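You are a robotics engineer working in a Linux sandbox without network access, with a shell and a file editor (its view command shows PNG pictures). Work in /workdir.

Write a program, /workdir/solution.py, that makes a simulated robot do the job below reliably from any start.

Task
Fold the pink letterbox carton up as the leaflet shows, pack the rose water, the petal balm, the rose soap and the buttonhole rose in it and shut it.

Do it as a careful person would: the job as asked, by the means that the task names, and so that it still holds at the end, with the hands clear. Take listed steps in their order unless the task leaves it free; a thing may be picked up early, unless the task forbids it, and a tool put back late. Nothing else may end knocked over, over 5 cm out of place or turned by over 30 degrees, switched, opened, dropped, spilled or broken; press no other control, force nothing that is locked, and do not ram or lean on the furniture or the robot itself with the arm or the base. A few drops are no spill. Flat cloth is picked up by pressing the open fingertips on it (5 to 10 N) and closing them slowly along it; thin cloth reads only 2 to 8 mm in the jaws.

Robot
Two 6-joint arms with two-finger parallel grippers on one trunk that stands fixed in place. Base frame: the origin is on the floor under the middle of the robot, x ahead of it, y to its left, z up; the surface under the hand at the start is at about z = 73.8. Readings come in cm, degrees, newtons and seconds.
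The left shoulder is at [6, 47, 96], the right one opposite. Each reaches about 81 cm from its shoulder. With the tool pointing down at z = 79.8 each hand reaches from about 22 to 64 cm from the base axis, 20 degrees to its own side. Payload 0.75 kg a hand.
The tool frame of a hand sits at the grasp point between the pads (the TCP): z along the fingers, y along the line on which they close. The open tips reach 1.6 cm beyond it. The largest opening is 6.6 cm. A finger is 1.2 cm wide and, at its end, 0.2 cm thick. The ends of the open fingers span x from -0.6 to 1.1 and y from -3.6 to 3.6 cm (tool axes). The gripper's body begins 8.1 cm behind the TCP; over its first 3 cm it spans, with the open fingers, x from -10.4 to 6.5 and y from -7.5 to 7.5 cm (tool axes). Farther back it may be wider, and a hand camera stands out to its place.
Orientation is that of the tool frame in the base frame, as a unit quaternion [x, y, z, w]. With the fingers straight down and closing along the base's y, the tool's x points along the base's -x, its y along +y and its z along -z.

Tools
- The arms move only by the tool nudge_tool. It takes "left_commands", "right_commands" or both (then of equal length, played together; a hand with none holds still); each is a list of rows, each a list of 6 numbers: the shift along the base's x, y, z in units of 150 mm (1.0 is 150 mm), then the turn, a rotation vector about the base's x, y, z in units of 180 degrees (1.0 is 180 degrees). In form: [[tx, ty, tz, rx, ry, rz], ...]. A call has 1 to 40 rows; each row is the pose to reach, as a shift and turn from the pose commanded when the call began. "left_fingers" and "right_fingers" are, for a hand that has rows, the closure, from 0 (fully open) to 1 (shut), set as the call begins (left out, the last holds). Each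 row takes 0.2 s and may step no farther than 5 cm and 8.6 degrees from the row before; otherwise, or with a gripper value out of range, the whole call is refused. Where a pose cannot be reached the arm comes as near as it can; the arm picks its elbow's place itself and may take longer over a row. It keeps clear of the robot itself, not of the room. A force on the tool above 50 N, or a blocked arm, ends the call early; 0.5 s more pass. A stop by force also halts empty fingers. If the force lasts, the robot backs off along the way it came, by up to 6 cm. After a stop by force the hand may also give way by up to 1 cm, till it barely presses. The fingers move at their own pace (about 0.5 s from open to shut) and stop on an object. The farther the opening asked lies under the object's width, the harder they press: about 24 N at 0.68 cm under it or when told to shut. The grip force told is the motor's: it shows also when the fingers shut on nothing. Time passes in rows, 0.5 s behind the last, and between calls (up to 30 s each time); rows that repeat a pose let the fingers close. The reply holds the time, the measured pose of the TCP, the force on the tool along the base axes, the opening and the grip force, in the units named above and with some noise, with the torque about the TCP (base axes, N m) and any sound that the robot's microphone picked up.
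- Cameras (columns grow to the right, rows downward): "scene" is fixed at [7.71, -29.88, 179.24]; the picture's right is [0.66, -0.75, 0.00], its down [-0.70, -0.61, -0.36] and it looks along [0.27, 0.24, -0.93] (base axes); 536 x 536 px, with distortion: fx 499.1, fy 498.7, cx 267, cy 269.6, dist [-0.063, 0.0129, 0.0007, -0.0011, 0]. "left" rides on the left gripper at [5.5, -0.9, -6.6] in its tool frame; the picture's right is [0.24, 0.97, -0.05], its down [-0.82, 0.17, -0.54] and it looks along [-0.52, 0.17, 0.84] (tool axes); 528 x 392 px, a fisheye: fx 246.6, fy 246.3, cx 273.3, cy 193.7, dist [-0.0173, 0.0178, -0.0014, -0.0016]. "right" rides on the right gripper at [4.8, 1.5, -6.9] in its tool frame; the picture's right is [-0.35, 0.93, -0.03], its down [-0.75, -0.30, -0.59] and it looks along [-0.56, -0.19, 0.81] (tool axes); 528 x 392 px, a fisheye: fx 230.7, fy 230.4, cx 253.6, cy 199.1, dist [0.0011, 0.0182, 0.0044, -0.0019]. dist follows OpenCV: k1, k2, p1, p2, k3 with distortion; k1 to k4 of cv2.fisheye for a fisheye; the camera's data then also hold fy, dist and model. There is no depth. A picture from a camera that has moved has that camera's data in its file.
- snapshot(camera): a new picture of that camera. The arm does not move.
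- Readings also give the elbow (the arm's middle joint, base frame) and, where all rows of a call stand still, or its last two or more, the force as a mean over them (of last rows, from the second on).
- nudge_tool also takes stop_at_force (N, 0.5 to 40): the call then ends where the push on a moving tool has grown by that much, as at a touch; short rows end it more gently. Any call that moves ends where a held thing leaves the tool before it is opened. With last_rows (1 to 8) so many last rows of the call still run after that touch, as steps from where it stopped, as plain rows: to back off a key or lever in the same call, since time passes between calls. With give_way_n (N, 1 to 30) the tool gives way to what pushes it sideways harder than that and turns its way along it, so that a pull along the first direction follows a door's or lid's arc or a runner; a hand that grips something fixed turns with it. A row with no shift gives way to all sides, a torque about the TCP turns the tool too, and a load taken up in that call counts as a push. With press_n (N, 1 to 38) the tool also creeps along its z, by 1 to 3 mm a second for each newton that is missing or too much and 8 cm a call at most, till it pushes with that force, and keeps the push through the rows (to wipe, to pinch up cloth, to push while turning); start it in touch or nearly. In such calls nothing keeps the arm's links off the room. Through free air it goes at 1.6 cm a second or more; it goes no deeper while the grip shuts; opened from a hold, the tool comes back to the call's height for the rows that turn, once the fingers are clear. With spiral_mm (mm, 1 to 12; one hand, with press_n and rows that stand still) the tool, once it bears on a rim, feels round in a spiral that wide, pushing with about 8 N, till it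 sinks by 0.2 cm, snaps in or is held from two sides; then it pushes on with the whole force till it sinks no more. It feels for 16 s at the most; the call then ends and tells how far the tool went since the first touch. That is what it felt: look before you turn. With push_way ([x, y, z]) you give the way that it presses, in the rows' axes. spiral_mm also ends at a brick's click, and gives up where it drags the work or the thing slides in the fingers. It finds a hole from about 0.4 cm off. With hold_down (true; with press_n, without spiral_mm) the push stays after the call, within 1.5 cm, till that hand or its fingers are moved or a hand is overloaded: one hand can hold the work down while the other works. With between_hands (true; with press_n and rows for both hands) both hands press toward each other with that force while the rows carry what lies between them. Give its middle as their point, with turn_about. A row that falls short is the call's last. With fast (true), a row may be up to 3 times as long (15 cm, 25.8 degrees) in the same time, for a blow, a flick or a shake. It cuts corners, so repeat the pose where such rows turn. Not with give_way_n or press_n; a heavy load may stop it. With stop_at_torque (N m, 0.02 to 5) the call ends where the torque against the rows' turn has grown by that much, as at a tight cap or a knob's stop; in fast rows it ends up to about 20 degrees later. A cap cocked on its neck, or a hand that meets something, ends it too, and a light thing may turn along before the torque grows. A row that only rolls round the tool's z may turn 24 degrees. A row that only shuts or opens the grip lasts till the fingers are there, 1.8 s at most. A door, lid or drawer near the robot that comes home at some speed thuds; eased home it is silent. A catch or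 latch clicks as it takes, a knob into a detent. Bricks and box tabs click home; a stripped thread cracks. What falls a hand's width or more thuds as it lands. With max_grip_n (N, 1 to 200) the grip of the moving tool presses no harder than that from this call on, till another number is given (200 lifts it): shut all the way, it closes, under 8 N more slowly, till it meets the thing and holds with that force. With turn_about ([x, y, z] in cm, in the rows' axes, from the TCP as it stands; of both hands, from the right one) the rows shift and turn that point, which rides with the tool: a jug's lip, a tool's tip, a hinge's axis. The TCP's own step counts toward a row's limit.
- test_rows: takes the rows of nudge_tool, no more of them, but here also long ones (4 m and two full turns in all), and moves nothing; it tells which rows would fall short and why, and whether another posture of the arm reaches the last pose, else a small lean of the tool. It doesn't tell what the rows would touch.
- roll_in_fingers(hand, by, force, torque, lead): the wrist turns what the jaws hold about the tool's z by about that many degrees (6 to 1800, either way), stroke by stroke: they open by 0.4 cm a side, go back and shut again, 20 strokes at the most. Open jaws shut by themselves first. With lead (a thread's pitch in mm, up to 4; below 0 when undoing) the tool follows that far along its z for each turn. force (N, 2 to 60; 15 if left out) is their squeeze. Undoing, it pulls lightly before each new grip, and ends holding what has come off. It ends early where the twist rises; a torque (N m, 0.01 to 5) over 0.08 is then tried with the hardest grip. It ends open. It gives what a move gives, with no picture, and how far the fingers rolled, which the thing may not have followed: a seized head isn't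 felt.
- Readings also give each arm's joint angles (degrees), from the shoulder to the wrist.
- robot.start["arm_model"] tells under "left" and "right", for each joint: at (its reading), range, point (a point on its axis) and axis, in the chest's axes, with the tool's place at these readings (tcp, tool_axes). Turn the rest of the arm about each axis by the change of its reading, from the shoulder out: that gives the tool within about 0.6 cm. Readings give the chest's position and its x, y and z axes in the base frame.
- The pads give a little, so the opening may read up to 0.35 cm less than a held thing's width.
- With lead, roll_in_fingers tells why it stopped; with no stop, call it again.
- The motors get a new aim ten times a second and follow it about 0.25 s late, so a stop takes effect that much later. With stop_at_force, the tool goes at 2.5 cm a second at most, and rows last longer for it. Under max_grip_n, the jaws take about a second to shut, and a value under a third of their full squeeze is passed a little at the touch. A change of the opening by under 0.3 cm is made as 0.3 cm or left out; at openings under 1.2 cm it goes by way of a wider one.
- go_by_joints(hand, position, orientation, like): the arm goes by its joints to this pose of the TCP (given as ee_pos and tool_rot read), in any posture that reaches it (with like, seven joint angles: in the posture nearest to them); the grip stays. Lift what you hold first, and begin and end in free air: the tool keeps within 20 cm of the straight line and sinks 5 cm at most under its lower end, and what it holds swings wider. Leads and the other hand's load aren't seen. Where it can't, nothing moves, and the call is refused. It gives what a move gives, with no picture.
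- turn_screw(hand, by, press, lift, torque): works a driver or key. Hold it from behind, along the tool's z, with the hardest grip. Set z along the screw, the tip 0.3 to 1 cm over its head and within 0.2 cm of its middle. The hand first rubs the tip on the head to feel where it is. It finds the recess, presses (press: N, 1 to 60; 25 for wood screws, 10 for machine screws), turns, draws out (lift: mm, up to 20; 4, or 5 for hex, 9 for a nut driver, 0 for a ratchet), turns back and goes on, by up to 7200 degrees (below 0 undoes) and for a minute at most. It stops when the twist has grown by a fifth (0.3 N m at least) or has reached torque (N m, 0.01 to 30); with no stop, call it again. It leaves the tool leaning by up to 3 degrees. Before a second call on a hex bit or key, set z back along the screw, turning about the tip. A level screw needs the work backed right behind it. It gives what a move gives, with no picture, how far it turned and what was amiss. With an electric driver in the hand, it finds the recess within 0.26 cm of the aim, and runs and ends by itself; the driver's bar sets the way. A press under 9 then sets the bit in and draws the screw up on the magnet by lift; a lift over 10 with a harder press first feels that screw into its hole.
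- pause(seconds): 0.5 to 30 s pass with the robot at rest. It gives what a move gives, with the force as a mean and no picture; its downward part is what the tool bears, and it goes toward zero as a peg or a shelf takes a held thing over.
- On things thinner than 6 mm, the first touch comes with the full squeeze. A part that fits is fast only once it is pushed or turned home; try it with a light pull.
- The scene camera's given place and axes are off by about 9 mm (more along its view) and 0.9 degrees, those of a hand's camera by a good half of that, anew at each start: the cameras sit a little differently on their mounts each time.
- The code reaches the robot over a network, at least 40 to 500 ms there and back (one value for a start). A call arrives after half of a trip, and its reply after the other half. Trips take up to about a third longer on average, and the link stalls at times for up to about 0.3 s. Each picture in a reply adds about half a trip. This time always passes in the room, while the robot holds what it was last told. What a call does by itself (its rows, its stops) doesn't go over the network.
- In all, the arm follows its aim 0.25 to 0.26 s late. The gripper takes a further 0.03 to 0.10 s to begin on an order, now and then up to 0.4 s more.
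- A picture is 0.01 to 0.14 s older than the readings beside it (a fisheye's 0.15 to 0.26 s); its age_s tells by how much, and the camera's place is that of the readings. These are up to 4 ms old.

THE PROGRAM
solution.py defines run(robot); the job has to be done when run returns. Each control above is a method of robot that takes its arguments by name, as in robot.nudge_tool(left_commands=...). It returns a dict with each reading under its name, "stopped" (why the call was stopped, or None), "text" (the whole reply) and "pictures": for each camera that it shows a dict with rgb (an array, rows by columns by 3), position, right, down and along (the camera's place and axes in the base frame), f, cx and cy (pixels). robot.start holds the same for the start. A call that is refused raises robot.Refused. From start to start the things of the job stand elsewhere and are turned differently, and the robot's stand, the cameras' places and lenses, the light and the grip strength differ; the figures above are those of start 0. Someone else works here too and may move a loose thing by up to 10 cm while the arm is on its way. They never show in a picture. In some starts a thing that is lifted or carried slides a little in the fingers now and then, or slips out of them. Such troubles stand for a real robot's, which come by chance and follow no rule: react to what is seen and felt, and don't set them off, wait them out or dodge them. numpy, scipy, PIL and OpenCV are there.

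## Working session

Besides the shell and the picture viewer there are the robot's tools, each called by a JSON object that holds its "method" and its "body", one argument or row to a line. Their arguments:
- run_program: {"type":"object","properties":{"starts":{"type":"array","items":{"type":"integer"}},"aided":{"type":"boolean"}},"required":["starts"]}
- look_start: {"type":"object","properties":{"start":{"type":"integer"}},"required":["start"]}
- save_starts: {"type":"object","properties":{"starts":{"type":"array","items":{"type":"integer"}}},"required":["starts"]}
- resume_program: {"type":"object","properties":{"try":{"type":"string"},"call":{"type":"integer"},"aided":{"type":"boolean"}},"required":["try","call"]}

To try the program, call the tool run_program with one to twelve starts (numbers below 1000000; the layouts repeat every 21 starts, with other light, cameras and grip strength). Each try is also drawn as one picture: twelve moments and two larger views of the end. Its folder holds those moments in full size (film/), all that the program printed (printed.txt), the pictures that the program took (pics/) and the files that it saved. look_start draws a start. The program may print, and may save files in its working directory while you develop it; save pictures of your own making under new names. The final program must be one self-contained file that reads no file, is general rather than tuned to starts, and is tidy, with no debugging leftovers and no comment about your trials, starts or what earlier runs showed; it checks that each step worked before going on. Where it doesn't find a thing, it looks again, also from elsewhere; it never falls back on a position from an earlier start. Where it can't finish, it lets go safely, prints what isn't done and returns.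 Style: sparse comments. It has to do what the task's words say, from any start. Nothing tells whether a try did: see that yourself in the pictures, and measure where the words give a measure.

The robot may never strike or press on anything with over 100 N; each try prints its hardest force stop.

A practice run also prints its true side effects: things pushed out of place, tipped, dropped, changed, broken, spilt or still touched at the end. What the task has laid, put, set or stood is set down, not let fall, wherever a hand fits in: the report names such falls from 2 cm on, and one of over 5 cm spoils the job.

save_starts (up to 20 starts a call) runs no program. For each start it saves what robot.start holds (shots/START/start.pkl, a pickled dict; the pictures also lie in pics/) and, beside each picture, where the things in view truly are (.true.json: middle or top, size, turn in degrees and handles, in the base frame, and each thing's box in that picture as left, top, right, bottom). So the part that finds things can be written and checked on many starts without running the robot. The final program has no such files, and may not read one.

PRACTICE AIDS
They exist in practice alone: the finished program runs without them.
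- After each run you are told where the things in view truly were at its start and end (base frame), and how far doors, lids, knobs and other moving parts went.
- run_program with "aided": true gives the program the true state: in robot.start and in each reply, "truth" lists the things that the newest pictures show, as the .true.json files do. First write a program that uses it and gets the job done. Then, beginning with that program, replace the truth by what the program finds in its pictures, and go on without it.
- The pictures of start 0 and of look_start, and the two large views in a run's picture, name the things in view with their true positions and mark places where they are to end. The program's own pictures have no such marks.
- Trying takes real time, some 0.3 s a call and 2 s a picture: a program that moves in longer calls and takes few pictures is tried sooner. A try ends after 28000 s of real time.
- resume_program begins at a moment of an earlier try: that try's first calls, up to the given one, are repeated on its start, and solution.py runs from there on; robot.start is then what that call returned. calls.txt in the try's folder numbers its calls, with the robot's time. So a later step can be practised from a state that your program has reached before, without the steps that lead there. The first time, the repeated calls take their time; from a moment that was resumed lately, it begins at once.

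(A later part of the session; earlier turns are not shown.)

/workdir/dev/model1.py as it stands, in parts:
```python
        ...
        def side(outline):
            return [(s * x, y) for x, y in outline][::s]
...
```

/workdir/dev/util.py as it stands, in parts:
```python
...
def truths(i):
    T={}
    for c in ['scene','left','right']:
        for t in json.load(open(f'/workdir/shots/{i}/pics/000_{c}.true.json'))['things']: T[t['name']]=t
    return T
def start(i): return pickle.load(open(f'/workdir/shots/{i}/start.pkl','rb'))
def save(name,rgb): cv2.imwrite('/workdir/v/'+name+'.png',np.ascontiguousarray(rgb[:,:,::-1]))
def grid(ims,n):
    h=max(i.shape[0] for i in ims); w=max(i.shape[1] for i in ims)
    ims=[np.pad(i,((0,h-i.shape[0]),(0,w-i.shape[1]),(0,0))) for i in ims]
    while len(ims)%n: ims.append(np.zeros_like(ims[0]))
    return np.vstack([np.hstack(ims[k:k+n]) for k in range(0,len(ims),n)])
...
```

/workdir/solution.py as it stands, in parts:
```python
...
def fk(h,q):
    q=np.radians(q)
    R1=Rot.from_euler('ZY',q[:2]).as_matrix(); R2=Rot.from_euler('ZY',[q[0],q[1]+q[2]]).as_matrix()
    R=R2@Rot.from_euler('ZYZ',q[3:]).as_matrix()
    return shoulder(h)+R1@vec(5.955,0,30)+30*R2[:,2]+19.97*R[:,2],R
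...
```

```bash
cd /workdir
mkdir -p src && cat > src/a_geometry.py <<'EOF'
"""Folds the letterbox carton, packs the four gifts in it and shuts it."""
import cv2
import numpy as np
from scipy.optimize import least_squares
from scipy.spatial.transform import Rotation

HANDS = ('left', 'right')
SIDE = {'left': 1, 'right': -1}
REACH = 59.2


class Failed(Exception):
    pass


# ---------------------------------------------------------------- geometry

def vec(*values):
    return np.array(values, float)


X, Y, UP = np.eye(3)


def unit(v):
    v = np.asarray(v, float)
    return v / np.linalg.norm(v)


def sin(deg):
    return np.sin(np.radians(deg))


def cos(deg):
    return np.cos(np.radians(deg))


def wrap(deg):
    return (deg + 180) % 360 - 180


def heading(v):
    return np.degrees(np.arctan2(v[1], v[0]))


def rot(axis, deg):
    x, y, z = axis
    K = np.array([[0, -z, y], [z, 0, -x], [-y, x, 0]]) / np.sqrt(x * x + y * y + z * z)
    return np.eye(3) + sin(deg) * K + (1 - cos(deg)) * K @ K


def turn(rotvec):
    return Rotation.from_rotvec(rotvec, degrees=True).as_matrix()


def turn_of(R):
    return Rotation.from_matrix(R).as_rotvec(degrees=True)


def frame(z, x):
    z = unit(z)
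    x = unit(x - z * (x @ z))
    return np.column_stack([x, np.cross(z, x), z])


def lean(way, deg):
    """Direction that points down, tipped by deg toward a level way."""
    return unit([way[0], way[1], 0]) * sin(deg) - UP * cos(deg)


def between(a, b, t):
    return a[0] + (b[0] - a[0]) * t, turn(turn_of(b[1] @ a[1].T) * t) @ a[1]


DOWN = frame(-UP, -X)


def shoulder(hand):
    return vec(6, 47 * SIDE[hand], 96)


def stretch(hand, p, R):
    return np.linalg.norm(p - 19.97 * R[:, 2] - shoulder(hand))


def joints(hand, p, R):
    w = p - 19.97 * R[:, 2] - shoulder(hand)
    a, b, d = 30.585, 30.0, np.clip(np.linalg.norm(w), 1, 60.58)
    crank = np.arctan2(5.955, 30)
    waist = heading(w)
    lift = np.degrees(np.arctan2(np.hypot(w[0], w[1]), w[2]) - np.arccos((a * a + d * d - b * b) / (2 * a * d)) - crank)
    bend = np.degrees(np.pi - np.arccos((a * a + b * b - d * d) / (2 * a * b)) + crank)
    M = (rot(UP, waist) @ rot(Y, lift + bend)).T @ R
    return vec(waist, lift, bend, heading(M[:, 2]), np.degrees(np.arccos(np.clip(M[2, 2], -1, 1))), heading([-M[2, 0], M[2, 1]]))


def arm_chain(hand, q):
    """Elbow, wrist, TCP and tool axes at the joint angles q."""
    upper = rot(UP, q[0]) @ rot(Y, q[1])
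    fore = upper @ rot(Y, q[2])
    R = fore @ rot(UP, q[3]) @ rot(Y, q[4]) @ rot(UP, q[5])
    elbow = shoulder(hand) + upper @ vec(5.955, 0, 30)
    wrist = elbow + 30 * fore[:, 2]
    return elbow, wrist, wrist + 19.97 * R[:, 2], R


# ---------------------------------------------------------------- cameras

class View:
    """A picture together with its camera."""

    def __init__(self, picture):
        self.rgb = np.asarray(picture['rgb'], np.float32)
        self.p = vec(*picture['position'])
        self.R = Rotation.from_matrix(np.column_stack([picture[k] for k in ('right', 'down', 'along')])).as_matrix()
        self.f = vec(picture['f'], picture.get('fy', picture['f']))
        self.c = vec(picture['cx'], picture['cy'])
        self.fisheye = picture.get('model') == 'fisheye'
        self.dist = np.r_[picture.get('dist', []), np.zeros(5)]

    def moved(self, shift, rotvec, about):
        other = View.__new__(View)
        other.__dict__.update(self.__dict__)
        R = turn(rotvec)
        other.p, other.R = R @ (self.p - about) + about + shift, R @ self.R
        return other

    def _lens(self, c):
        d = self.dist
        if self.fisheye:
            r = np.hypot(c[..., 0], c[..., 1]) + 1e-9
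            t = np.minimum(np.arctan2(r, c[..., 2]), 1.6)
            return c[..., :2] * (t * (1 + t ** 2 * (d[0] + t ** 2 * (d[1] + t ** 2 * (d[2] + t ** 2 * d[3])))) / r)[..., None]
        depth = np.maximum(c[..., 2], 1e-3)
        a, b = c[..., 0] / depth, c[..., 1] / depth
        r2 = np.minimum(a * a + b * b, 2.0)
        k = 1 + r2 * (d[0] + r2 * (d[1] + r2 * d[4]))
        return np.stack([a * k + 2 * d[2] * a * b + d[3] * (r2 + 2 * a * a), b * k + d[2] * (r2 + 2 * b * b) + 2 * d[3] * a * b], -1)

    def project(self, points):
        return self._lens((points - self.p) @ self.R) * self.f + self.c

    def rays(self, pixels):
        goal = (np.asarray(pixels, float) - self.c) / self.f
        m = goal.copy()
        for _ in range(8):
            r = np.linalg.norm(m, axis=-1, keepdims=True) + 1e-9
            c = np.concatenate([m * np.sin(r) / r, np.cos(r)] if self.fisheye else [m, np.ones_like(r)], -1)
            m = m + goal - self._lens(c)
        return (c / np.linalg.norm(c, axis=-1, keepdims=True)) @ self.R.T

    def on_level(self, pixels, z):
        d = self.rays(pixels)
        return self.p + d * ((z - self.p[2]) / np.minimum(d[..., 2:], -1e-3))


def sample(image, pixels, outside=0, nearest=False):
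    uv = np.asarray(pixels, np.float32)
    return cv2.remap(image, uv[..., 0], uv[..., 1], cv2.INTER_NEAREST if nearest else cv2.INTER_LINEAR, borderValue=outside)


EOF
cat > src/b_carton.py <<'EOF'
# ---------------------------------------------------------------- the carton
# Carton frame: origin under the middle of its bottom, +Y toward the lid, Z up. '+' and '-' name the two X sides.

HALF = 0.14


def blank_panels():
    """name: (parent, point on its crease, crease axis, outline), as the blank lies flat."""
    def both(half):
        return half + [(-x, y) for x, y in half[::-1]]

    panels = {
        'bottom': (None, (0, 0), (1, 0), both([(10.15, -8.15), (10.15, 8.15)])),
        'front': ('bottom', (0, -8.15), (-1, 0), both([(10.2, -13.5), (10.2, -8.15)])),
        'top': ('front', (0, -13.5), (-1, 0), both([(9.9, -14.2), (9.9, -13.5)])),
        'inner': ('top', (0, -14.2), (-1, 0),
                  both([(3.9, -19.3), (4.1, -19.6), (7.1, -19.6), (7.3, -19.3), (9.55, -19.3), (9.9, -14.2)])),
        'back': ('bottom', (0, 8.15), (1, 0), both([(10.2, 8.15), (10.2, 13.45)])),
        'lid': ('back', (0, 13.45), (1, 0), both([(9.7, 13.45), (9.7, 28.7)])),
        'flap': ('lid', (0, 28.7), (1, 0), both([(9.2, 28.7), (8.0, 33.2)]))}
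    paired = {
        'side': ('bottom', (10.15, 0), (0, -1), [(10.15, -7.8), (15.45, -7.8), (15.45, 7.8), (10.15, 7.8)]),
        'front ear': ('side', (0, -7.8), (-1, 0), [(10.5, -7.8), (10.5, -13.8), (14.25, -13.8), (15.15, -11.85), (15.15, -7.8)]),
        'back ear': ('side', (0, 7.8), (1, 0), [(15.3, 7.8), (15.3, 11.85), (14.3, 13.8), (10.5, 13.8), (10.5, 7.8)]),
        'wing': ('lid', (9.7, 0), (0, -1), [(9.7, 13.95), (11.0, 14.6), (12.6, 16.2), (14.2, 18.9), (14.2, 26.3), (9.7, 28.0)])}
    for s, sign in ((1, '+'), (-1, '-')):
        for name, (parent, at, axis, outline) in paired.items():
            panels[name + sign] = (parent + sign * (parent == 'side'), (s * at[0], at[1]), (axis[0], s * axis[1]),
                                   [(s * x, y) for x, y in outline][::s])
    return panels


PANELS = blank_panels()
NAMES = list(PANELS)
OUTLINES = [np.array(panel[3], np.float32) for panel in PANELS.values()]


def edge_samples(step=0.5):
    """Points along the outlines and slots: panel number, place, outward normal, whether on a crease."""
    slots = [(0, np.array([(c - 1.8, -7.8), (c - 1.8, -7.35), (c + 1.8, -7.35), (c + 1.8, -7.8)])) for c in (5.6, -5.6)]
    rows = []
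    for k, (panel, loop) in enumerate(list(enumerate(OUTLINES)) + slots):
        for a, b in zip(loop, np.roll(loop, -1, 0)):
            n = max(1, int(np.linalg.norm(b - a) / step))
            out = unit([b[1] - a[1], a[0] - b[0]])
            for t in (np.arange(n) + 0.5) / n:
                p = a + (b - a) * t
                beyond = tuple(map(float, p + 0.03 * out))
                crease = k < len(OUTLINES) and any(cv2.pointPolygonTest(o, beyond, False) > 0 for o in OUTLINES)
                rows.append([panel, *p, 0, *out, 0, crease])
    rows = np.array(rows)
    return rows[:, 0].astype(int), rows[:, 1:4], rows[:, 4:7], rows[:, 7] > 0


EDGE_PANEL, EDGE_AT, EDGE_OUT, EDGE_CREASE = edge_samples()


class Carton:
    """Where the carton stands and how far each crease is folded."""

    def __init__(self, origin, yaw, angles=None):
        self.origin, self.yaw, self.R = vec(*origin), yaw, rot(UP, yaw)
        self.angles = {name: 0.0 for name in NAMES[1:]} | (angles or {})
        self.poses = {'bottom': (self.origin + HALF * UP, self.R)}
        for name in NAMES[1:]:
            parent, at, axis, _ = PANELS[name]
            (t, R), fold, o = self.poses[parent], rot((*axis, 0), self.angles[name]), vec(*at, 0)
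            self.poses[name] = (t + R @ (o - fold @ o), R @ fold)

    def folded(self, angles):
        return Carton(self.origin, self.yaw, self.angles | angles)

    def at(self, x, y, z):
        return self.origin + self.R @ vec(x, y, z)

    def way(self, x, y, z=0):
        return self.R @ vec(x, y, z)

    def local(self, points):
        return (points - self.origin) @ self.R

    def on(self, name, x, y, z=0):
        t, R = self.poses[name]
        return t + R @ vec(x, y, z)

    def edges(self):
        """Edge samples in the base frame: place, outward normal and the panel's normal."""
        t = np.array([self.poses[n][0] for n in NAMES])[EDGE_PANEL]
        R = np.array([self.poses[n][1] for n in NAMES])[EDGE_PANEL]
        return t + np.einsum('nij,nj->ni', R, EDGE_AT), np.einsum('nij,nj->ni', R, EDGE_OUT), R[:, :, 2]


EOF
cat > src/c_blank.py <<'EOF'
# ---------------------------------------------------------------- finding the flat blank

def robot_mask(view):
    """Where the picture shows the black robot or nothing."""
    red = cv2.blur(view.rgb[..., 0], (3, 3))
    dark = (red < 0.3 * np.percentile(red, 97)).astype(np.uint8)
    size = 11 if view.fisheye else 5
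    return cv2.dilate(cv2.morphologyEx(dark, cv2.MORPH_OPEN, np.ones((size, size))), np.ones((size - 2, size - 2)))


def find_blank(view, table):
    """Coarse pose of the blank, by matching its outline with a top view of the table."""
    xs, ys = np.arange(-10, 100, 0.5), np.arange(-85, 85, 0.5)
    ground = np.stack([*np.meshgrid(xs, ys), np.full((len(ys), len(xs)), table)], -1)
    pixels = view.project(ground)
    top = np.log(sample(cv2.GaussianBlur(view.rgb, (0, 0), 1), pixels) + 12)
    seen = cv2.erode(1 - sample(robot_mask(view), pixels, 1, True), np.ones((7, 7)))
    tone = cv2.GaussianBlur(top @ np.float32([1, -2, 1.6]), (0, 0), 1)
    slope = np.dstack([cv2.Sobel(tone, cv2.CV_32F, 1, 0), cv2.Sobel(tone, cv2.CV_32F, 0, 1)])
    slope *= (seen / np.maximum(np.linalg.norm(slope, axis=2), 0.6))[..., None]
    best = (-1, None)
    for yaw in range(0, 360, 2):
        R = rot(UP, yaw)
        cell = np.round(2 * EDGE_AT[~EDGE_CREASE] @ R.T).astype(int) + 72
        pattern = np.zeros((145, 145, 2), np.float32)
        np.add.at(pattern, (cell[:, 1], cell[:, 0]), -(EDGE_OUT[~EDGE_CREASE] @ R.T)[:, :2])
        _, score, _, (i, j) = cv2.minMaxLoc(cv2.matchTemplate(slope, pattern, cv2.TM_CCORR) / len(cell))
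        if score > best[0]:
            best = (score, Carton((xs[i + 72], ys[j + 72], table), yaw))
    return best


def fit_camera(view, carton, about, start=np.zeros(6), spans=(30, 30, 20, 12, 8, 5, 3, 3)):
    """Shift and turn of the camera that lay the flat blank's outline on the picture, its information and its support."""
    tone = cv2.GaussianBlur(view.rgb @ np.float32([0.3, 0, 0.7]), (0, 0), 0.7)
    mask = robot_mask(view)
    P, N, _ = (a[~EDGE_CREASE] for a in carton.edges())
    prior = np.diag(np.repeat([1.5, 4.0], 3) ** -2.0)
    x = start.copy()
    for span in spans:
        cam = view.moved(x[:3], x[3:], about)
        Q = P + UP * HALF * np.where(((cam.p - P) * N).sum(1) > 0, -1, 1)[:, None]
        uv = cam.project(Q)
        n = (cam.project(Q + 0.05 * np.cross(UP, N)) - uv)[:, ::-1] * [1, -1]
        n /= np.linalg.norm(n, axis=1, keepdims=True) + 1e-9
        n *= np.sign(((cam.project(Q + 0.05 * N) - uv) * n).sum(1))[:, None]
        s = np.arange(-span - 1, span + 1.01, 0.5)
        line = uv[:, None] + s[:, None] * n[:, None]
        profile, hidden = sample(tone, line), sample(mask, line, 1, True) > 0
        drop = (profile[:, :-4] - profile[:, 4:]) * ~(hidden[:, :-4] | hidden[:, 4:])
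        k = (drop * np.exp(-0.5 * (s[2:-2] / span) ** 2)).argmax(1).clip(1, len(s) - 6)
        a, b, c = (drop[np.arange(len(k)), k + j] for j in (-1, 0, 1))
        found = uv + n * (s[k + 2] + 0.5 * np.clip(0.5 * (a - c) / np.minimum(a - 2 * b + c, -1e-3), -1, 1))[:, None]
        ok = b > 0.07 * np.percentile(tone, 97)

        def miss(x):
            return ((view.moved(x[:3], x[3:], about).project(Q[ok]) - found[ok]) * n[ok]).sum(1)

        for _ in range(3):
            r = miss(x)
            J = np.stack([(miss(x + 1e-3 * e) - r) / 1e-3 for e in np.eye(6)], 1)
            w = 1 / (max(0.6, span / 5) ** 2 + r * r)
            information = J.T @ (J * w[:, None]) + prior
            x = x - np.linalg.solve(information, J.T @ (w * r) + prior @ x)
    visible = ~hidden[:, len(s) // 2]
    return x, information, (abs(miss(x)) < 1.5).sum() / max(visible.sum(), 100)


EOF
cat > src/d_arms.py <<'EOF'
# ---------------------------------------------------------------- the arms

class Arm:
    """One arm: its calibration and the state of the friction compensation. Poses are true poses of the TCP."""

    def __init__(self, hand, reply):
        self.hand = hand
        self.offsets, self.shift, self.mount = np.zeros(6), np.zeros(3), np.zeros(6)
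        self.band = vec(0.15, 1.3, 0.35, 0, 0.3, 0)
        self.going, self.bias = np.zeros(6), np.zeros(6)
        self.read(reply)
        self.sent = (self.raw[0], DOWN if np.linalg.norm(turn_of(self.raw[1] @ DOWN.T)) < 5 else self.raw[1])
        self.aim = self.pose

    def read(self, reply):
        self.raw = vec(*reply[self.hand + '_ee_pos']), Rotation.from_quat(reply[self.hand + '_tool_rot']).as_matrix()
        self.q = joints(self.hand, *self.raw)
        self.opening = reply[self.hand + '_opening']

    @property
    def pose(self):
        _, _, p, R = arm_chain(self.hand, self.q + self.offsets)
        return p + self.shift, R

    def joints_for(self, pose):
        return joints(self.hand, pose[0] - self.shift, pose[1]) - self.offsets

    def commands(self, poses):
        """Poses to send so that the soft, sticky joints follow the given ones."""
        out, q0 = [], self.joints_for(self.aim)
        for pose in poses:
            q = self.joints_for(pose)
            self.going = np.clip(self.going + wrap(q - q0) / 0.12, -1, 1)
            out.append(arm_chain(self.hand, q + self.band * self.going + self.bias)[2:])
            q0 = q
        self.aim = poses[-1]
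        return out

    def true_view(self, view):
        """The hand camera's picture with its calibrated place."""
        (p0, R0), (p, R) = self.raw, self.pose
        return view.moved(p + R @ self.mount[:3] - p0, turn_of(R @ turn(self.mount[3:]) @ R0.T), p0)


class Rig:
    """Moves the arms and takes pictures."""

    def __init__(self, robot):
        self.robot = robot
        self.arms = {hand: Arm(hand, robot.start) for hand in HANDS}
        self.heard = ''

    def call(self, name, **arguments):
        reply = getattr(self.robot, name)(**arguments)
        if 'left_ee_pos' in reply:
            for arm in self.arms.values():
                arm.read(reply)
        return reply

    def picture(self, camera):
        return View(self.call('snapshot', camera=camera)['pictures'][camera])

    def move(self, paths, step=2.5, rest=0, fingers=None, **options):
        """Take each hand along its pose or list of poses, together; tells why it was stopped, if it was."""
        paths = {hand: path if isinstance(path, list) else [path] for hand, path in paths.items()}
        rows = {hand: [self.arms[hand].aim] for hand in paths}
        for k in range(max(map(len, paths.values()))):
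            legs = {hand: (rows[hand][-1], path[min(k, len(path) - 1)]) for hand, path in paths.items()}
            n = max(1, *(int(np.ceil(max(np.linalg.norm(b[0] - a[0]) / step, np.linalg.norm(turn_of(b[1] @ a[1].T)) / 6)))
                         for a, b in legs.values()))
            for hand, (a, b) in legs.items():
                rows[hand] += [between(a, b, (i + 1) / n) for i in range(n)]
        wanted = {hand: self.arms[hand].commands(r[1:] + r[-1:] * rest) for hand, r in rows.items()}
        for hand, closure in (fingers or {}).items():
            options[hand + '_fingers'] = float(closure)
        return self.send(wanted, **options)

    def send(self, wanted, **options):
        rows = {hand: [self.arms[hand].sent] for hand in wanted}
        for poses in zip(*wanted.values()):
            legs = {hand: (rows[hand][-1], within_reach(hand, pose)) for hand, pose in zip(wanted, poses)}
            n = max(1, *(int(np.ceil(max(np.linalg.norm(b[0] - a[0]) / 4.8, np.linalg.norm(turn_of(b[1] @ a[1].T)) / 8.2)))
                         for a, b in legs.values()))
            for hand, (a, b) in legs.items():
                rows[hand] += [between(a, b, (i + 1) / n) for i in range(n)]
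        done, total = 0, len(rows[hand]) - 1
        while done < total:
            n = min(40, total - done)
            while any(np.linalg.norm(turn_of(R @ r[done][1].T)) > 100 for r in rows.values() for _, R in r[done:done + n + 1]):
                n -= 1
            for hand, r in rows.items():
                p0, R0 = r[done]
                options[hand + '_commands'] = [np.r_[(p - p0) / 15, turn_of(R @ R0.T) / 180].tolist() for p, R in r[done + 1:done + n + 1]]
                self.arms[hand].sent = r[done + n]
            reply = self.call('nudge_tool', **options)
            done += n
            if reply['stopped']:
                for hand in rows:
                    arm = self.arms[hand]
                    arm.sent, arm.aim, arm.bias, arm.going = arm.raw, arm.pose, np.zeros(6), np.zeros(6)
                return reply['stopped']
        return None

    def settle(self, *hands, within=0.2, tries=3, most=3.0):
        """Correct the commands until the hands stand where they were aimed; tells whether they do."""
        for attempt in range(tries + 1):
            off = [self.arms[h] for h in hands if np.linalg.norm(self.arms[h].pose[0] - self.arms[h].aim[0]) > within]
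            if not off or attempt == tries:
                return not off
            for arm in off:
                error = wrap(arm.joints_for((arm.aim[0], arm.pose[1]) if attempt else arm.aim) - arm.q)
                arm.going = np.where(abs(error) > 0.1, np.sign(error), arm.going)
                arm.bias = np.clip(arm.bias + 0.9 * error, -most, most)
            self.move({arm.hand: arm.aim for arm in off})


def within_reach(hand, pose):
    p, R = pose
    wrist = p - 19.97 * R[:, 2] - shoulder(hand)
    return p - wrist * max(0.0, 1 - REACH / np.linalg.norm(wrist)), R


EOF
cat > dev/lib.py <<'EOF'
import glob as _g
for _f in sorted(_g.glob('/workdir/src/*.py')): exec(compile(open(_f).read(),_f,'exec'))
from util import loadpic,truths,start,save,grid,lastrun,pickle,json,glob,os
def overlay(view,carton,scale=1,col=(0,255,0)):
    im=cv2.resize(view.rgb.astype(np.uint8),None,fx=scale,fy=scale,interpolation=cv2.INTER_CUBIC)
    for p in (view.project(carton.edges()[0])+0.5)*scale-0.5:
        if abs(p).max()<5000: cv2.circle(im,(int(round(p[0])),int(round(p[1]))),0 if scale==1 else 1,col,-1)
    return im
EOF
python3 - <<'EOF'
import sys,time; sys.path.insert(0,'/workdir/dev')
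from lib import *
for i in range(21):
    v=View(start(i)['pictures']['scene']); T=truths(i)['pink letterbox carton']
    t=time.time(); sc,c=find_blank(v,74.2)
    x,I,sup=fit_camera(v,c,c.origin,spans=(8,8,5,3,3))
    print(i,round(sc,2),c.origin[:2]-T['centre'][:2],wrap(c.yaw-T['yaw']),x,round(sup,2),round(time.time()-t,1))
EOF
```

```text
0 0.42 [0.3 0.8] 1.0 [ 0.09  0.24 -0.81 -0.3   0.13  0.99] 0.72 0.7
1 0.56 [-0.2  0.6] 0.0 [ 0.51  0.47 -1.03 -0.08 -0.37 -0.44] 0.92 0.7
2 0.42 [-1.3  0.4] 0.0 [-0.1  -0.15  0.25  0.16 -0.57 -0.25] 0.96 0.6
3 0.39 [ 1.6 -5.8] 1.0 [ 0.61 -2.55 -3.71  1.73 -0.14  0.3 ] 0.81 0.6
4 0.62 [-0.7  0.5] 1.0 [ 0.64 -0.04 -1.01 -0.34 -0.61  0.81] 0.84 0.7
5 0.62 [0.8 1.1] 0.0 [ 0.71  0.3  -1.64 -0.15  0.33 -0.29] 0.93 0.7
6 0.56 [-2.6  0.7] -1.0 [ 0.3   0.02 -0.67 -0.65 -1.08  0.23] 0.91 0.7
7 0.55 [ 1.1 -1.2] 1.0 [ 0.18 -0.13 -0.45  0.73  0.15  0.45] 0.84 0.7
8 0.53 [ 0.3 -2.6] -2.0 [ 0.66 -0.48 -1.36 -0.26 -0.36 -1.11] 0.76 0.7
9 0.58 [-1.3  0.1] -1.0 [ 0.04  0.28  0.32 -0.38 -1.15 -0.63] 0.92 0.7
10 0.58 [0.2 1.1] 1.0 [ 0.2   0.06 -0.29 -0.33 -0.34  0.59] 0.83 0.7
11 0.74 [-0.8 -0.3] 2.0 [ 0.1  -0.11 -0.21  0.44 -0.81  1.45] 0.98 0.7
12 0.52 [0.6 0.7] -1.0 [ 0.53  0.26 -1.82  0.1   0.08 -0.56] 0.89 0.7
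13 0.49 [ 1.1 -0.3] 1.0 [-0.05  0.14 -0.42  0.16  0.35  1.2 ] 0.86 0.7
14 0.39 [ 1.  -1.4] 0.0 [ 0.19 -0.39 -0.2   0.33 -0.1   0.62] 0.86 0.7
15 0.59 [-1.9 -0.2] -1.0 [-0.7  -0.43  1.91  0.34 -0.9  -0.8 ] 0.96 0.7
16 0.59 [-2.  -0.1] 0.0 [ 0.1   0.04  0.52  0.17 -0.65 -0.67] 0.94 0.7
17 0.48 [ 2.6 -1.6] 1.0 [ 0.98 -0.36 -2.72  0.4   1.4  -0.12] 0.84 0.7
18 0.58 [-1.6 -2.2] 0.0 [ 0.12 -0.45 -0.69  0.99 -0.19  0.71] 0.86 0.6
19 0.53 [ 2.1 -1.8] -1.0 [ 0.43 -0.12 -1.31  0.52  0.52 -0.5 ] 0.83 0.7
20 0.55 [1.2 0.2] 1.0 [-0.01  0.27 -0.74 -0.03  0.37  1.03] 0.84 0.7
```

```bash
cd /workdir && cat > src/e_calibrate.py <<'EOF'
# ---------------------------------------------------------------- calibration

def hand_axes(hand, p, z, roll=0):
    """Tool axes with the fingers along z; at roll 0 the hand camera is on the shoulder's side."""
    return frame(z, rot(UP, roll) @ ((shoulder(hand) - p) * [1, 1, 0]))


def parked(hand):
    return vec(30, 45 * SIDE[hand], 106), DOWN


def survey_poses(hand, carton):
    middle = carton.at(0, 6, 0)
    for ahead, aside, height, out, across, roll in (
            (-2, 10, 22, 10, 0, 0), (-8, 10, 13, -10, 20, 60), (2, 8, 12, 15, 25, 110), (-6, -4, 12, 38, 5, 70),
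            (4, 0, 13, 40, -15, 10), (-8, -2, 11, 30, -25, -50), (0, 6, 12, 25, -20, -110), (2, 16, 13, -5, -15, -70),
            (-8, 6, 10, 20, 15, -40), (-4, 12, 9, 5, -25, 30)):
        p = middle + vec(ahead, aside * SIDE[hand], height)
        p[0] = max(p[0], 32)
        way = unit((p - shoulder(hand)) * [1, 1, 0])
        R = hand_axes(hand, p, rot(way, across * SIDE[hand]) @ lean(way, out), roll * SIDE[hand])
        yield p - way * max(0, stretch(hand, p, R) - 57), R


def solve_calibration(rig, blank, sights):
    """Fit both arms' offsets, their cameras' mounts and the blank's place to the camera poses seen against the blank."""
    def apply(x):
        for k, arm in enumerate(rig.arms.values()):
            arm.offsets, arm.shift, arm.mount = np.split(x[4 + 15 * k:19 + 15 * k], [6, 9])
        return Carton(blank.origin + x[:3], blank.yaw + x[3])

    def misses(x):
        carton, rows = apply(x), []
        for hand, q, tool_p, tool_R, weight in sights:
            arm = rig.arms[hand]
            _, _, p, R = arm_chain(hand, q + arm.offsets)
            shift = p + arm.shift + R @ arm.mount[:3] - carton.at(*tool_p)
            rows.append(weight @ np.r_[shift, turn_of(R @ turn(arm.mount[3:]) @ (carton.R @ tool_R).T)])
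        return np.r_[np.concatenate(rows), x / spread]

    spread = np.r_[[5] * 4, ([0.5, 0.5, 0.5, 3, 3, 3] + [0.4] * 3 + [0.7] * 3 + [0.5] * 3) * 2]
    fit = least_squares(misses, np.zeros(34), loss='soft_l1')
    print(fit.x[:4], fit.x[4:19], fit.x[19:], np.linalg.norm(fit.fun[:-34].reshape(-1, 6), axis=1).round(1), sep='\n')  # dev
    return apply(fit.x)


def calibrate(rig):
    """Find the blank and calibrate the arms and all three cameras against it."""
    rig.move({hand: [(arm.aim[0] * [1, 1, 0] + 104 * UP, DOWN), parked(hand)] for hand, arm in rig.arms.items()}, step=4)
    scene = rig.picture('scene')
    score, blank = find_blank(scene, 74.2)
    if score < 0.25:
        raise Failed('the flat carton is not to be seen')
    x, _, _ = fit_camera(scene, blank, blank.origin, spans=(8, 8, 5, 3, 3))
    scene = scene.moved(x[:3], x[3:], blank.origin)
    sights, carton = [], blank
    for hand, arm in rig.arms.items():
        lags = []
        for k, pose in enumerate(survey_poses(hand, blank)):
            rig.move({hand: pose}, step=4, rest=1)
            view = rig.picture(hand)
            guess = arm.true_view(view)
            R = guess.R @ view.R.T
            start = np.r_[guess.p - R @ (view.p - arm.raw[0]) - arm.raw[0], turn_of(R)]
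            x, information, support = fit_camera(view, carton, arm.raw[0], start)
            for nudge in np.r_[np.eye(6)[:2], -np.eye(6)[:2]] * 2.5:
                if support < 0.7:
                    x, information, support = max((x, information, support), fit_camera(view, carton, arm.raw[0], start + nudge),
                                                  key=lambda fit: fit[2])
            DEV.setdefault('cal', []).append((hand, view, arm.raw, arm.sent, arm.going.copy(), x, support, arm.opening))  # dev
            if support > 0.6:
                weight = np.linalg.cholesky(np.linalg.inv(np.linalg.inv(information) + np.diag(np.repeat([0.06, 0.15], 3) ** 2))).T
                sights.append((hand, arm.q, carton.local(arm.raw[0] + x[:3]), carton.R.T @ turn(x[3:]) @ arm.raw[1], weight))
            if sights and k in (0, 2, 5, 9):
                carton = solve_calibration(rig, blank, sights)
        rig.move({hand: parked(hand)}, step=4)
    rig.scene = scene.moved(carton.origin - blank.origin, UP * (carton.yaw - blank.yaw), blank.origin)
    return carton


EOF
cat > dev/devtail.py <<'EOF'
import pickle, os, time, glob
np.set_printoptions(precision=2, suppress=True, linewidth=170)
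DEV = {'n': 0, 'T': {}}
_call = Rig.call
def _note(r):
    for t in r.get('truth', []) or []:
        DEV['T'][t['name'].replace('pink letterbox carton', '').strip() or 'carton'] = dict(t, n=DEV['n'])
def _devcall(self, name, **kw):
    r = _call(self, name, **kw)
    DEV['n'] += 1; _note(r)
    if 'left_ee_pos' in r: DEV['last'] = {k: v for k, v in r.items() if k not in ('truth', 'pictures')}
    extra = {k: r[k] for k in r if not k.startswith(('left', 'right', 'chest')) and k not in ('stopped', 'text', 'time_s', 'truth', 'pictures', 'taken')}
    extra.update({k: r[k] for k in r if 'short' in k})
    if extra: print('  !!', DEV['n'], extra)
    if r['stopped']: print('  STOP', DEV['n'], r['stopped'])
    return r
Rig.call = _devcall
TN = {'front wall': 'front', 'wall top': 'top', 'inner wall': 'inner', 'back wall': 'back', 'lid': 'lid', 'lid flap': 'flap'}
for _w, _s in (('right', '+'), ('left', '-')):
    TN.update({_w + ' side': 'side' + _s, _w + ' front ear': 'front ear' + _s, _w + ' back ear': 'back ear' + _s, _w + ' lid wing': 'wing' + _s})
def true_angles():
    return {TN[k]: t['now'] for k, t in DEV['T'].items() if k in TN}
def tr(*names):
    T = DEV['T']
    if 'carton' not in T: return ''
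    c = T['carton']
    return f"[{DEV['n']}] c{c['centre']} y{c['yaw']:.0f} t{c['tilt']} " + ' '.join(f"{TN[k]}={t['now']:.0f}{'' if t['n'] == DEV['n'] else '?'}" for k, t in sorted(T.items()) if k in TN and ((not names and abs(t['now']) > 1.5) or TN[k] in names))
def checkpoint(name, *state):
    rig = state[0]; robot, rig.robot = rig.robot, None
    def pack(o):
        if isinstance(o, dict): return {k: pack(v) for k, v in o.items()}
        if isinstance(o, (list, tuple)): return type(o)(pack(v) for v in o)
        if type(o).__name__ in globals() and hasattr(o, '__dict__'): return {'__cls': type(o).__name__, **pack(o.__dict__)}
        return o
    pickle.dump(pack((DEV, state)), open(f'ck_{name}.pkl', 'wb')); rig.robot = robot
    DEV.pop('cal', None)
    print('CHECKPOINT', name, 'call', DEV['n'])
def unpack(o):
    if isinstance(o, dict):
        d = {k: unpack(v) for k, v in o.items() if k != '__cls'}
        if '__cls' not in o: return d
        c = globals()[o['__cls']]; x = c.__new__(c); x.__dict__.update(d); return x
    if isinstance(o, (list, tuple)): return type(o)(unpack(v) for v in o)
    return o
def restore(robot, run, name):
    d, state = unpack(pickle.load(open(glob.glob(f'/workdir/runs/{run:03d}_*/ck_{name}.pkl')[0], 'rb')))
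    DEV.update(d); state[0].robot = robot
    if robot is not None: DEV.pop('cal', None); _note(robot.start)
    return state
EOF
echo "exec(open('/workdir/dev/devtail.py').read())" >> dev/lib.py
cat > build.sh <<'EOF'
#!/bin/bash
cd /workdir; cat src/*.py dev/devtail.py dev/exp.py > solution.py; python3 -m py_compile solution.py
EOF
chmod +x build.sh
cat > dev/exp.py <<'EOF'
def run(robot):
    _note(robot.start)
    rig=Rig(robot)
    import io,contextlib
    with contextlib.redirect_stdout(io.StringIO()) as f: c=calibrate(rig)
    print('\n'.join(f.getvalue().split('\n')[-5:]))
    print(c.origin,c.yaw,tr())
    checkpoint('cal',rig,c)
EOF
./build.sh
```

```text
(no output)
```

{"method": "run_program", "body": {
  "starts": [14,16,4],
  "aided": true
}}

```text
start 14: the program ran to its end; ended at 77 s after 44 calls; force stops 0; side effects: none; picture: runs/006_start14/film.png
truly, at the start (base frame, cm): pink letterbox carton middle [42.5, 0.4, 74.3], turned -178.0 degrees; rose water middle [43.6, 39.8, 75.5], turned 146.0 degrees; pink letterbox carton inside top [42.5, 0.3, 74.5], turned -178.0 degrees; petal balm middle [62.7, 25.8, 75.4], turned -16.0 degrees; rose soap middle [39.6, -45.1, 75.3], turned 66.0 degrees; buttonhole rose middle [39.2, -37.1, 76.2], turned 78.0 degrees; pink letterbox carton right front ear middle [29.3, 10.7, 74.3], turned to -0.0 degrees (shut 90.0, open 0.0); pink letterbox carton front wall middle [42.1, 11.2, 74.3], turned to -0.0 degrees (shut 90.0, open 0.0); pink letterbox carton wall top middle [42.0, 14.2, 74.3], turned to -0.0 degrees (shut 90.0, open 0.0); pink letterbox carton right side middle [29.7, 0.0, 74.3], turned to 0.0 degrees (shut 90.0, open 0.0); pink letterbox carton inner wall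 middle [41.9, 17.2, 74.3], turned to -0.0 degrees (shut 90.0, open 0.0); pink letterbox carton right back ear middle [30.1, -10.8, 74.3], turned to 0.0 degrees (shut 90.0, open 0.0); pink letterbox carton right lid wing middle [31.5, -21.4, 74.3], turned to 0.0 degrees (shut 90.0, open 0.0); pink letterbox carton back wall middle [42.9, -10.4, 74.3], turned to -0.0 degrees (shut 90.0, open 0.0); pink letterbox carton lid middle [43.2, -20.7, 74.3], turned to 0.0 degrees (shut 90.0, open 0.0); pink letterbox carton left front ear middle [54.9, 11.6, 74.3], turned to -0.0 degrees (shut 90.0, open 0.0)
truly, at the end (base frame, cm): pink letterbox carton middle [42.5, 0.4, 74.3], turned -178.0 degrees; rose water middle [43.6, 39.8, 75.5], turned 146.0 degrees; pink letterbox carton inside top [42.5, 0.3, 74.5], turned -178.0 degrees; petal balm middle [62.7, 25.8, 75.4], turned -16.0 degrees; rose soap middle [39.6, -45.1, 75.3], turned 66.0 degrees; buttonhole rose middle [39.2, -37.1, 76.2], turned 78.0 degrees; pink letterbox carton lid flap middle [43.6, -30.5, 74.3], turned to 0.0 degrees (shut 90.0, open 0.0); pink letterbox carton right lid wing middle [31.5, -21.4, 74.3], turned to 0.0 degrees (shut 90.0, open 0.0); pink letterbox carton lid middle [43.2, -20.7, 74.3], turned to 0.0 degrees (shut 90.0, open 0.0); pink letterbox carton inner wall middle [41.9, 17.2, 74.3], turned to -0.0 degrees (shut 90.0, open 0.0)
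truly, parts that move: pink letterbox carton right front ear turns from 90 (shut) to 0 (open) degrees: -0 at the start, -0 to -0 on the way, -0 at the end; pink letterbox carton front wall turns from 90 (shut) to 0 (open) degrees: -0 at the start, -0 to -0 on the way, -0 at the end; pink letterbox carton wall top turns from 90 (shut) to 0 (open) degrees: -0 at the start, -0 to -0 on the way, -0 at the end; pink letterbox carton right side turns from 90 (shut) to 0 (open) degrees: 0 at the start, 0 to 0 on the way, 0 at the end; pink letterbox carton inner wall turns from 90 (shut) to 0 (open) degrees: -0 at the start, -0 to -0 on the way, -0 at the end; pink letterbox carton right back ear turns from 90 (shut) to 0 (open) degrees: 0 at the start, 0 to 0 on the way, 0 at the end; pink letterbox carton right lid wing turns from 90 (shut) to 0 (open) degrees: 0 at the start, 0 to 0 on the way, 0 at the end; pink letterbox carton back wall turns from 90 (shut) to 0 (open) degrees: -0 at the start, -0 to -0 on the way, -0 at the end
[-0.74  1.5   0.05  0.58]
[-0.39  0.27 -0.13  3.79  1.42 -0.66  0.03 -0.18 -0.11 -0.79 -0.19  1.07 -0.3   0.4  -0.02]
[ 0.59  0.02 -0.03  0.15 -2.19 -2.01 -0.03  0.17  0.1   0.4  -0.15 -0.66 -0.05 -0.04 -0.05]
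[1.6 1.5 1.6 0.9 1.1 0.8 1.6 0.7 0.8 2.  1.5 1.9 1.  1.9 1.4 1.8 1.3 1.3 2.6 2.7]

[42.76  1.   74.25] 182.575039200016 [44] c[42.5, 0.4, 74.3] y-178 t0 
CHECKPOINT cal call 44

start 16: the program ran to its end; ended at 85 s after 44 calls; force stops 0; side effects: none; picture: runs/006_start16/film.png
truly, at the start (base frame, cm): pink letterbox carton middle [42.0, 2.1, 73.4], turned 180.0 degrees; rose water middle [38.4, -44.6, 74.7], turned -83.0 degrees; pink letterbox carton inside top [42.0, 2.0, 73.6], turned 180.0 degrees; petal balm middle [34.3, 27.0, 74.5], turned 179.0 degrees; rose soap middle [64.8, 32.3, 74.4], turned -94.0 degrees; buttonhole rose middle [55.3, -29.5, 76.2], turned -62.0 degrees; pink letterbox carton wall top middle [42.1, 16.0, 73.4], turned to -0.0 degrees (shut 90.0, open 0.0); pink letterbox carton front wall middle [42.1, 13.0, 73.4], turned to -0.0 degrees (shut 90.0, open 0.0); pink letterbox carton inner wall middle [42.1, 18.9, 73.4], turned to -0.0 degrees (shut 90.0, open 0.0); pink letterbox carton right front ear middle [29.3, 13.0, 73.4], turned to -0.0 degrees (shut 90.0, open 0.0); pink letterbox carton lid middle [41.9, -19.0, 73.4], turned to 0.0 degrees (shut 90.0, open 0.0); pink letterbox carton right lid wing middle [30.2, -19.3, 73.4], turned to 0.0 degrees (shut 90.0, open 0.0); pink letterbox carton right side middle [29.2, 2.2, 73.4], turned to 0.0 degrees (shut 90.0, open 0.0); pink letterbox carton lid flap middle [41.9, -28.8, 73.4], turned to 0.0 degrees (shut 90.0, open 0.0); pink letterbox carton left front ear middle [54.9, 12.8, 73.4], turned to -0.0 degrees (shut 90.0, open 0.0); pink letterbox carton back wall middle [42.0, -8.7, 73.4], turned to -0.0 degrees (shut 90.0, open 0.0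)
truly, at the end (base frame, cm): pink letterbox carton middle [42.0, 2.1, 73.4], turned 180.0 degrees; rose water middle [38.4, -44.6, 74.7], turned -83.0 degrees; pink letterbox carton inside top [42.0, 2.0, 73.6], turned 180.0 degrees; petal balm middle [34.3, 27.0, 74.5], turned 179.0 degrees; rose soap middle [64.8, 32.3, 74.4], turned -94.0 degrees; buttonhole rose middle [55.3, -29.5, 76.2], turned -62.0 degrees; pink letterbox carton lid flap middle [41.9, -28.8, 73.4], turned to 0.0 degrees (shut 90.0, open 0.0); pink letterbox carton right lid wing middle [30.2, -19.3, 73.4], turned to 0.0 degrees (shut 90.0, open 0.0); pink letterbox carton lid middle [41.9, -19.0, 73.4], turned to 0.0 degrees (shut 90.0, open 0.0); pink letterbox carton inner wall middle [42.1, 18.9, 73.4], turned to -0.0 degrees (shut 90.0, open 0.0)
truly, parts that move: pink letterbox carton wall top turns from 90 (shut) to 0 (open) degrees: -0 at the start, -0 to -0 on the way, -0 at the end; pink letterbox carton front wall turns from 90 (shut) to 0 (open) degrees: -0 at the start, -0 to -0 on the way, -0 at the end; pink letterbox carton inner wall turns from 90 (shut) to 0 (open) degrees: -0 at the start, -0 to -0 on the way, -0 at the end; pink letterbox carton right front ear turns from 90 (shut) to 0 (open) degrees: -0 at the start, -0 to -0 on the way, -0 at the end; pink letterbox carton lid turns from 90 (shut) to 0 (open) degrees: 0 at the start, 0 to 0 on the way, 0 at the end; pink letterbox carton right lid wing turns from 90 (shut) to 0 (open) degrees: 0 at the start, 0 to 0 on the way, 0 at the end; pink letterbox carton right side turns from 90 (shut) to 0 (open) degrees: 0 at the start, 0 to 0 on the way, 0 at the end; pink letterbox carton lid flap turns from 90 (shut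) to 0 (open) degrees: 0 at the start, 0 to 0 on the way, 0 at the end
[ 1.88 -0.03 -0.75 -0.39]
[ 1.22 -0.28  0.1  -3.95  0.31 -0.33  0.04  0.24  0.02 -0.56 -0.18  1.42 -0.03  0.08 -0.01]
[-0.5   0.04 -0.55  1.81  1.24 -1.32 -0.05 -0.24 -0.01 -0.19  0.05  0.07  0.04 -0.33 -0.03]
[0.8 1.5 2.  1.1 1.8 1.4 2.2 1.8 0.7 1.2 0.6 1.9 1.1 1.2 0.7 1.3 1.3 0.7 1.2 3. ]

[41.88  1.97 73.45] 179.60682713836917 [44] c[42.0, 2.1, 73.4] y180 t0 
CHECKPOINT cal call 44

start 4: the program ran to its end; ended at 88 s after 44 calls; force stops 0; side effects: none; picture: runs/006_start4/film.png
truly, at the start (base frame, cm): pink letterbox carton middle [46.2, 5.0, 75.1], turned 179.0 degrees; rose water middle [35.2, 42.7, 76.1], turned -135.0 degrees; pink letterbox carton inside top [46.2, 4.9, 75.2], turned 179.0 degrees; petal balm middle [41.8, 27.6, 76.1], turned -15.0 degrees; rose soap middle [38.8, -44.6, 76.0], turned -132.0 degrees; buttonhole rose middle [50.9, -31.4, 77.5], turned -83.0 degrees; pink letterbox carton inner wall middle [46.6, 21.8, 75.1], turned to -0.0 degrees (shut 90.0, open 0.0); pink letterbox carton wall top middle [46.5, 18.8, 75.1], turned to -0.0 degrees (shut 90.0, open 0.0); pink letterbox carton front wall middle [46.4, 15.8, 75.1], turned to -0.0 degrees (shut 90.0, open 0.0); pink letterbox carton right front ear middle [33.6, 16.1, 75.1], turned to -0.0 degrees (shut 90.0, open 0.0); pink letterbox carton left front ear middle [59.2, 15.5, 75.1], turned to -0.0 degrees (shut 90.0, open 0.0); pink letterbox carton right side middle [33.4, 5.3, 75.1], turned to 0.0 degrees (shut 90.0, open 0.0); pink letterbox carton right back ear middle [33.2, -5.4, 75.1], turned to 0.0 degrees (shut 90.0, open 0.0); pink letterbox carton right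 lid wing middle [34.0, -16.2, 75.1], turned to 0.0 degrees (shut 90.0, open 0.0); pink letterbox carton left side middle [59.0, 4.7, 75.1], turned to 0.0 degrees (shut 90.0, open 0.0); pink letterbox carton back wall middle [46.0, -5.8, 75.1], turned to -0.0 degrees (shut 90.0, open 0.0)
truly, at the end (base frame, cm): pink letterbox carton middle [46.2, 5.0, 75.1], turned 179.0 degrees; rose water middle [35.2, 42.7, 76.1], turned -135.0 degrees; pink letterbox carton inside top [46.2, 4.9, 75.2], turned 179.0 degrees; petal balm middle [41.8, 27.6, 76.1], turned -15.0 degrees; rose soap middle [38.8, -44.6, 76.0], turned -132.0 degrees; buttonhole rose middle [50.9, -31.4, 77.5], turned -83.0 degrees; pink letterbox carton lid flap middle [45.5, -25.9, 75.1], turned to 0.0 degrees (shut 90.0, open 0.0); pink letterbox carton inner wall middle [46.6, 21.8, 75.1], turned to -0.0 degrees (shut 90.0, open 0.0); pink letterbox carton right front ear middle [33.6, 16.1, 75.1], turned to -0.0 degrees (shut 90.0, open 0.0); pink letterbox carton right lid wing middle [34.0, -16.2, 75.1], turned to 0.0 degrees (shut 90.0, open 0.0); pink letterbox carton wall top middle [46.5, 18.8, 75.1], turned to -0.0 degrees (shut 90.0, open 0.0)
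truly, parts that move: pink letterbox carton inner wall turns from 90 (shut) to 0 (open) degrees: -0 at the start, -0 to -0 on the way, -0 at the end; pink letterbox carton wall top turns from 90 (shut) to 0 (open) degrees: -0 at the start, -0 to -0 on the way, -0 at the end; pink letterbox carton front wall turns from 90 (shut) to 0 (open) degrees: -0 at the start, -0 to -0 on the way, -0 at the end; pink letterbox carton right front ear turns from 90 (shut) to 0 (open) degrees: -0 at the start, -0 to -0 on the way, -0 at the end; pink letterbox carton left front ear turns from 90 (shut) to 0 (open) degrees: -0 at the start, -0 to -0 on the way, -0 at the end; pink letterbox carton right side turns from 90 (shut) to 0 (open) degrees: 0 at the start, 0 to 0 on the way, 0 at the end; pink letterbox carton right back ear turns from 90 (shut) to 0 (open) degrees: 0 at the start, 0 to 0 on the way, 0 at the end; pink letterbox carton right lid wing turns from 90 (shut) to 0 (open) degrees: 0 at the start, 0 to 0 on the way, 0 at the end
[ 0.97 -1.04  0.64 -1.37]
[-0.57  0.08 -0.12  1.37  0.31 -1.72 -0.03  0.04 -0.1   0.13  0.02 -0.05 -0.2  -0.31 -0.04]
[ 0.41  0.12 -0.1  -0.98  0.84 -1.42  0.03 -0.03  0.09  0.29 -0.04 -0.06 -0.27 -0.22 -0.04]
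[1.3 2.5 1.2 0.8 0.8 1.  1.4 1.2 0.9 1.3 1.1 1.  1.2 2.1 0.8 1.8 1.2 1.3 1.4 2.3]

[45.97  4.96 74.84] 178.63313586029932 [44] c[46.2, 5.0, 75.1] y179 t0 
CHECKPOINT cal call 44
```

```bash
cd /workdir && python3 - <<'EOF'
import sys,time; sys.path.insert(0,'/workdir/dev')
from lib import *
ims=[]
for s in (14,16,4):
    d,(rig,c)=unpack(pickle.load(open(f'runs/006_start{s}/ck_cal.pkl','rb')))
    for h in HANDS:
        S=[x for x in d['cal'] if x[0]==h]
        def res(x,show=False):
            r=[]
            for _,v,raw,sent,going,_,_,_ in S:
                q=joints(h,*raw); qc=joints(h,sent[0]+x[:3],sent[1]@turn(x[3:6]))
                p,R=arm_chain(h,qc-x[6:12]*going)[2:]
                r.append(np.r_[raw[0]-p,turn_of(raw[1]@R.T)*0.5])
            if show: print('   rms',np.std(r,0))
            return np.r_[np.concatenate(r),x*0.05]
        f=least_squares(res,np.zeros(12)); print(s,h,f.x, start(s)[h+'_ee_pos']); res(f.x,True)
        arm=rig.arms[h]; _,v,raw,*_=S[0]; arm.raw=raw; arm.q=joints(h,*raw); tv=arm.true_view(v); p,R=arm.pose
        im=np.max([x[1].rgb for x in S],0); im=(255*(im/255)**0.5).astype(np.uint8)
        im=cv2.resize(im,None,fx=2,fy=2)
        for V,P,RR,col in ((tv,p,R,(0,255,0)),(v,raw[0],raw[1],(255,0,0))):
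          for y in (-3.3,3.3):
            for x,z in ((-.6,1.6),(.6,1.6),(0,0)):
                u=V.project(P+RR@vec(x,y,z))*2+.5; cv2.circle(im,(int(u[0]),int(u[1])),2,col,-1)
        ims.append(im[240:600,220:850])
save('a',grid(ims,2))
EOF
```

```text
14 left [-0.27  0.41 -0.53  0.54  0.36 -0.22  0.14  0.88  0.47  0.18  0.33  0.34] [34.28, 8.96, 104.03]
   rms [0.07 0.07 0.36 0.2  0.28 0.2 ]
14 right [-0.3  -0.3  -0.4  -0.38  0.23  0.07  0.16  0.88  0.54  0.12  0.11  0.43] [31.37, -16.49, 106.19]
   rms [0.06 0.13 0.27 0.21 0.22 0.16]
16 left [-0.19  0.3  -0.21  0.67  0.34 -0.07  0.22  0.65  0.47  0.24  0.31  0.4 ] [38.89, 15.35, 97.87]
   rms [0.07 0.07 0.33 0.16 0.28 0.17]
16 right [-0.26 -0.3  -0.36 -0.26  0.3   0.02  0.23  0.83  0.44  0.12  0.18  0.37] [36.36, -20.66, 101.13]
   rms [0.23 0.12 0.27 0.22 0.28 0.17]
4 left [-0.17  0.25 -0.67  0.06  0.18 -0.2   0.14  0.97  0.52  0.14 -0.16  0.39] [41.52, 22.54, 98.6]
   rms [0.15 0.14 0.29 0.23 0.26 0.17]
4 right [-0.3  -0.4  -0.72 -0.4   0.4   0.13  0.14  1.06  0.53  0.08 -0.05  0.47] [27.1, -10.36, 106.98]
   rms [0.09 0.16 0.31 0.25 0.29 0.19]
```

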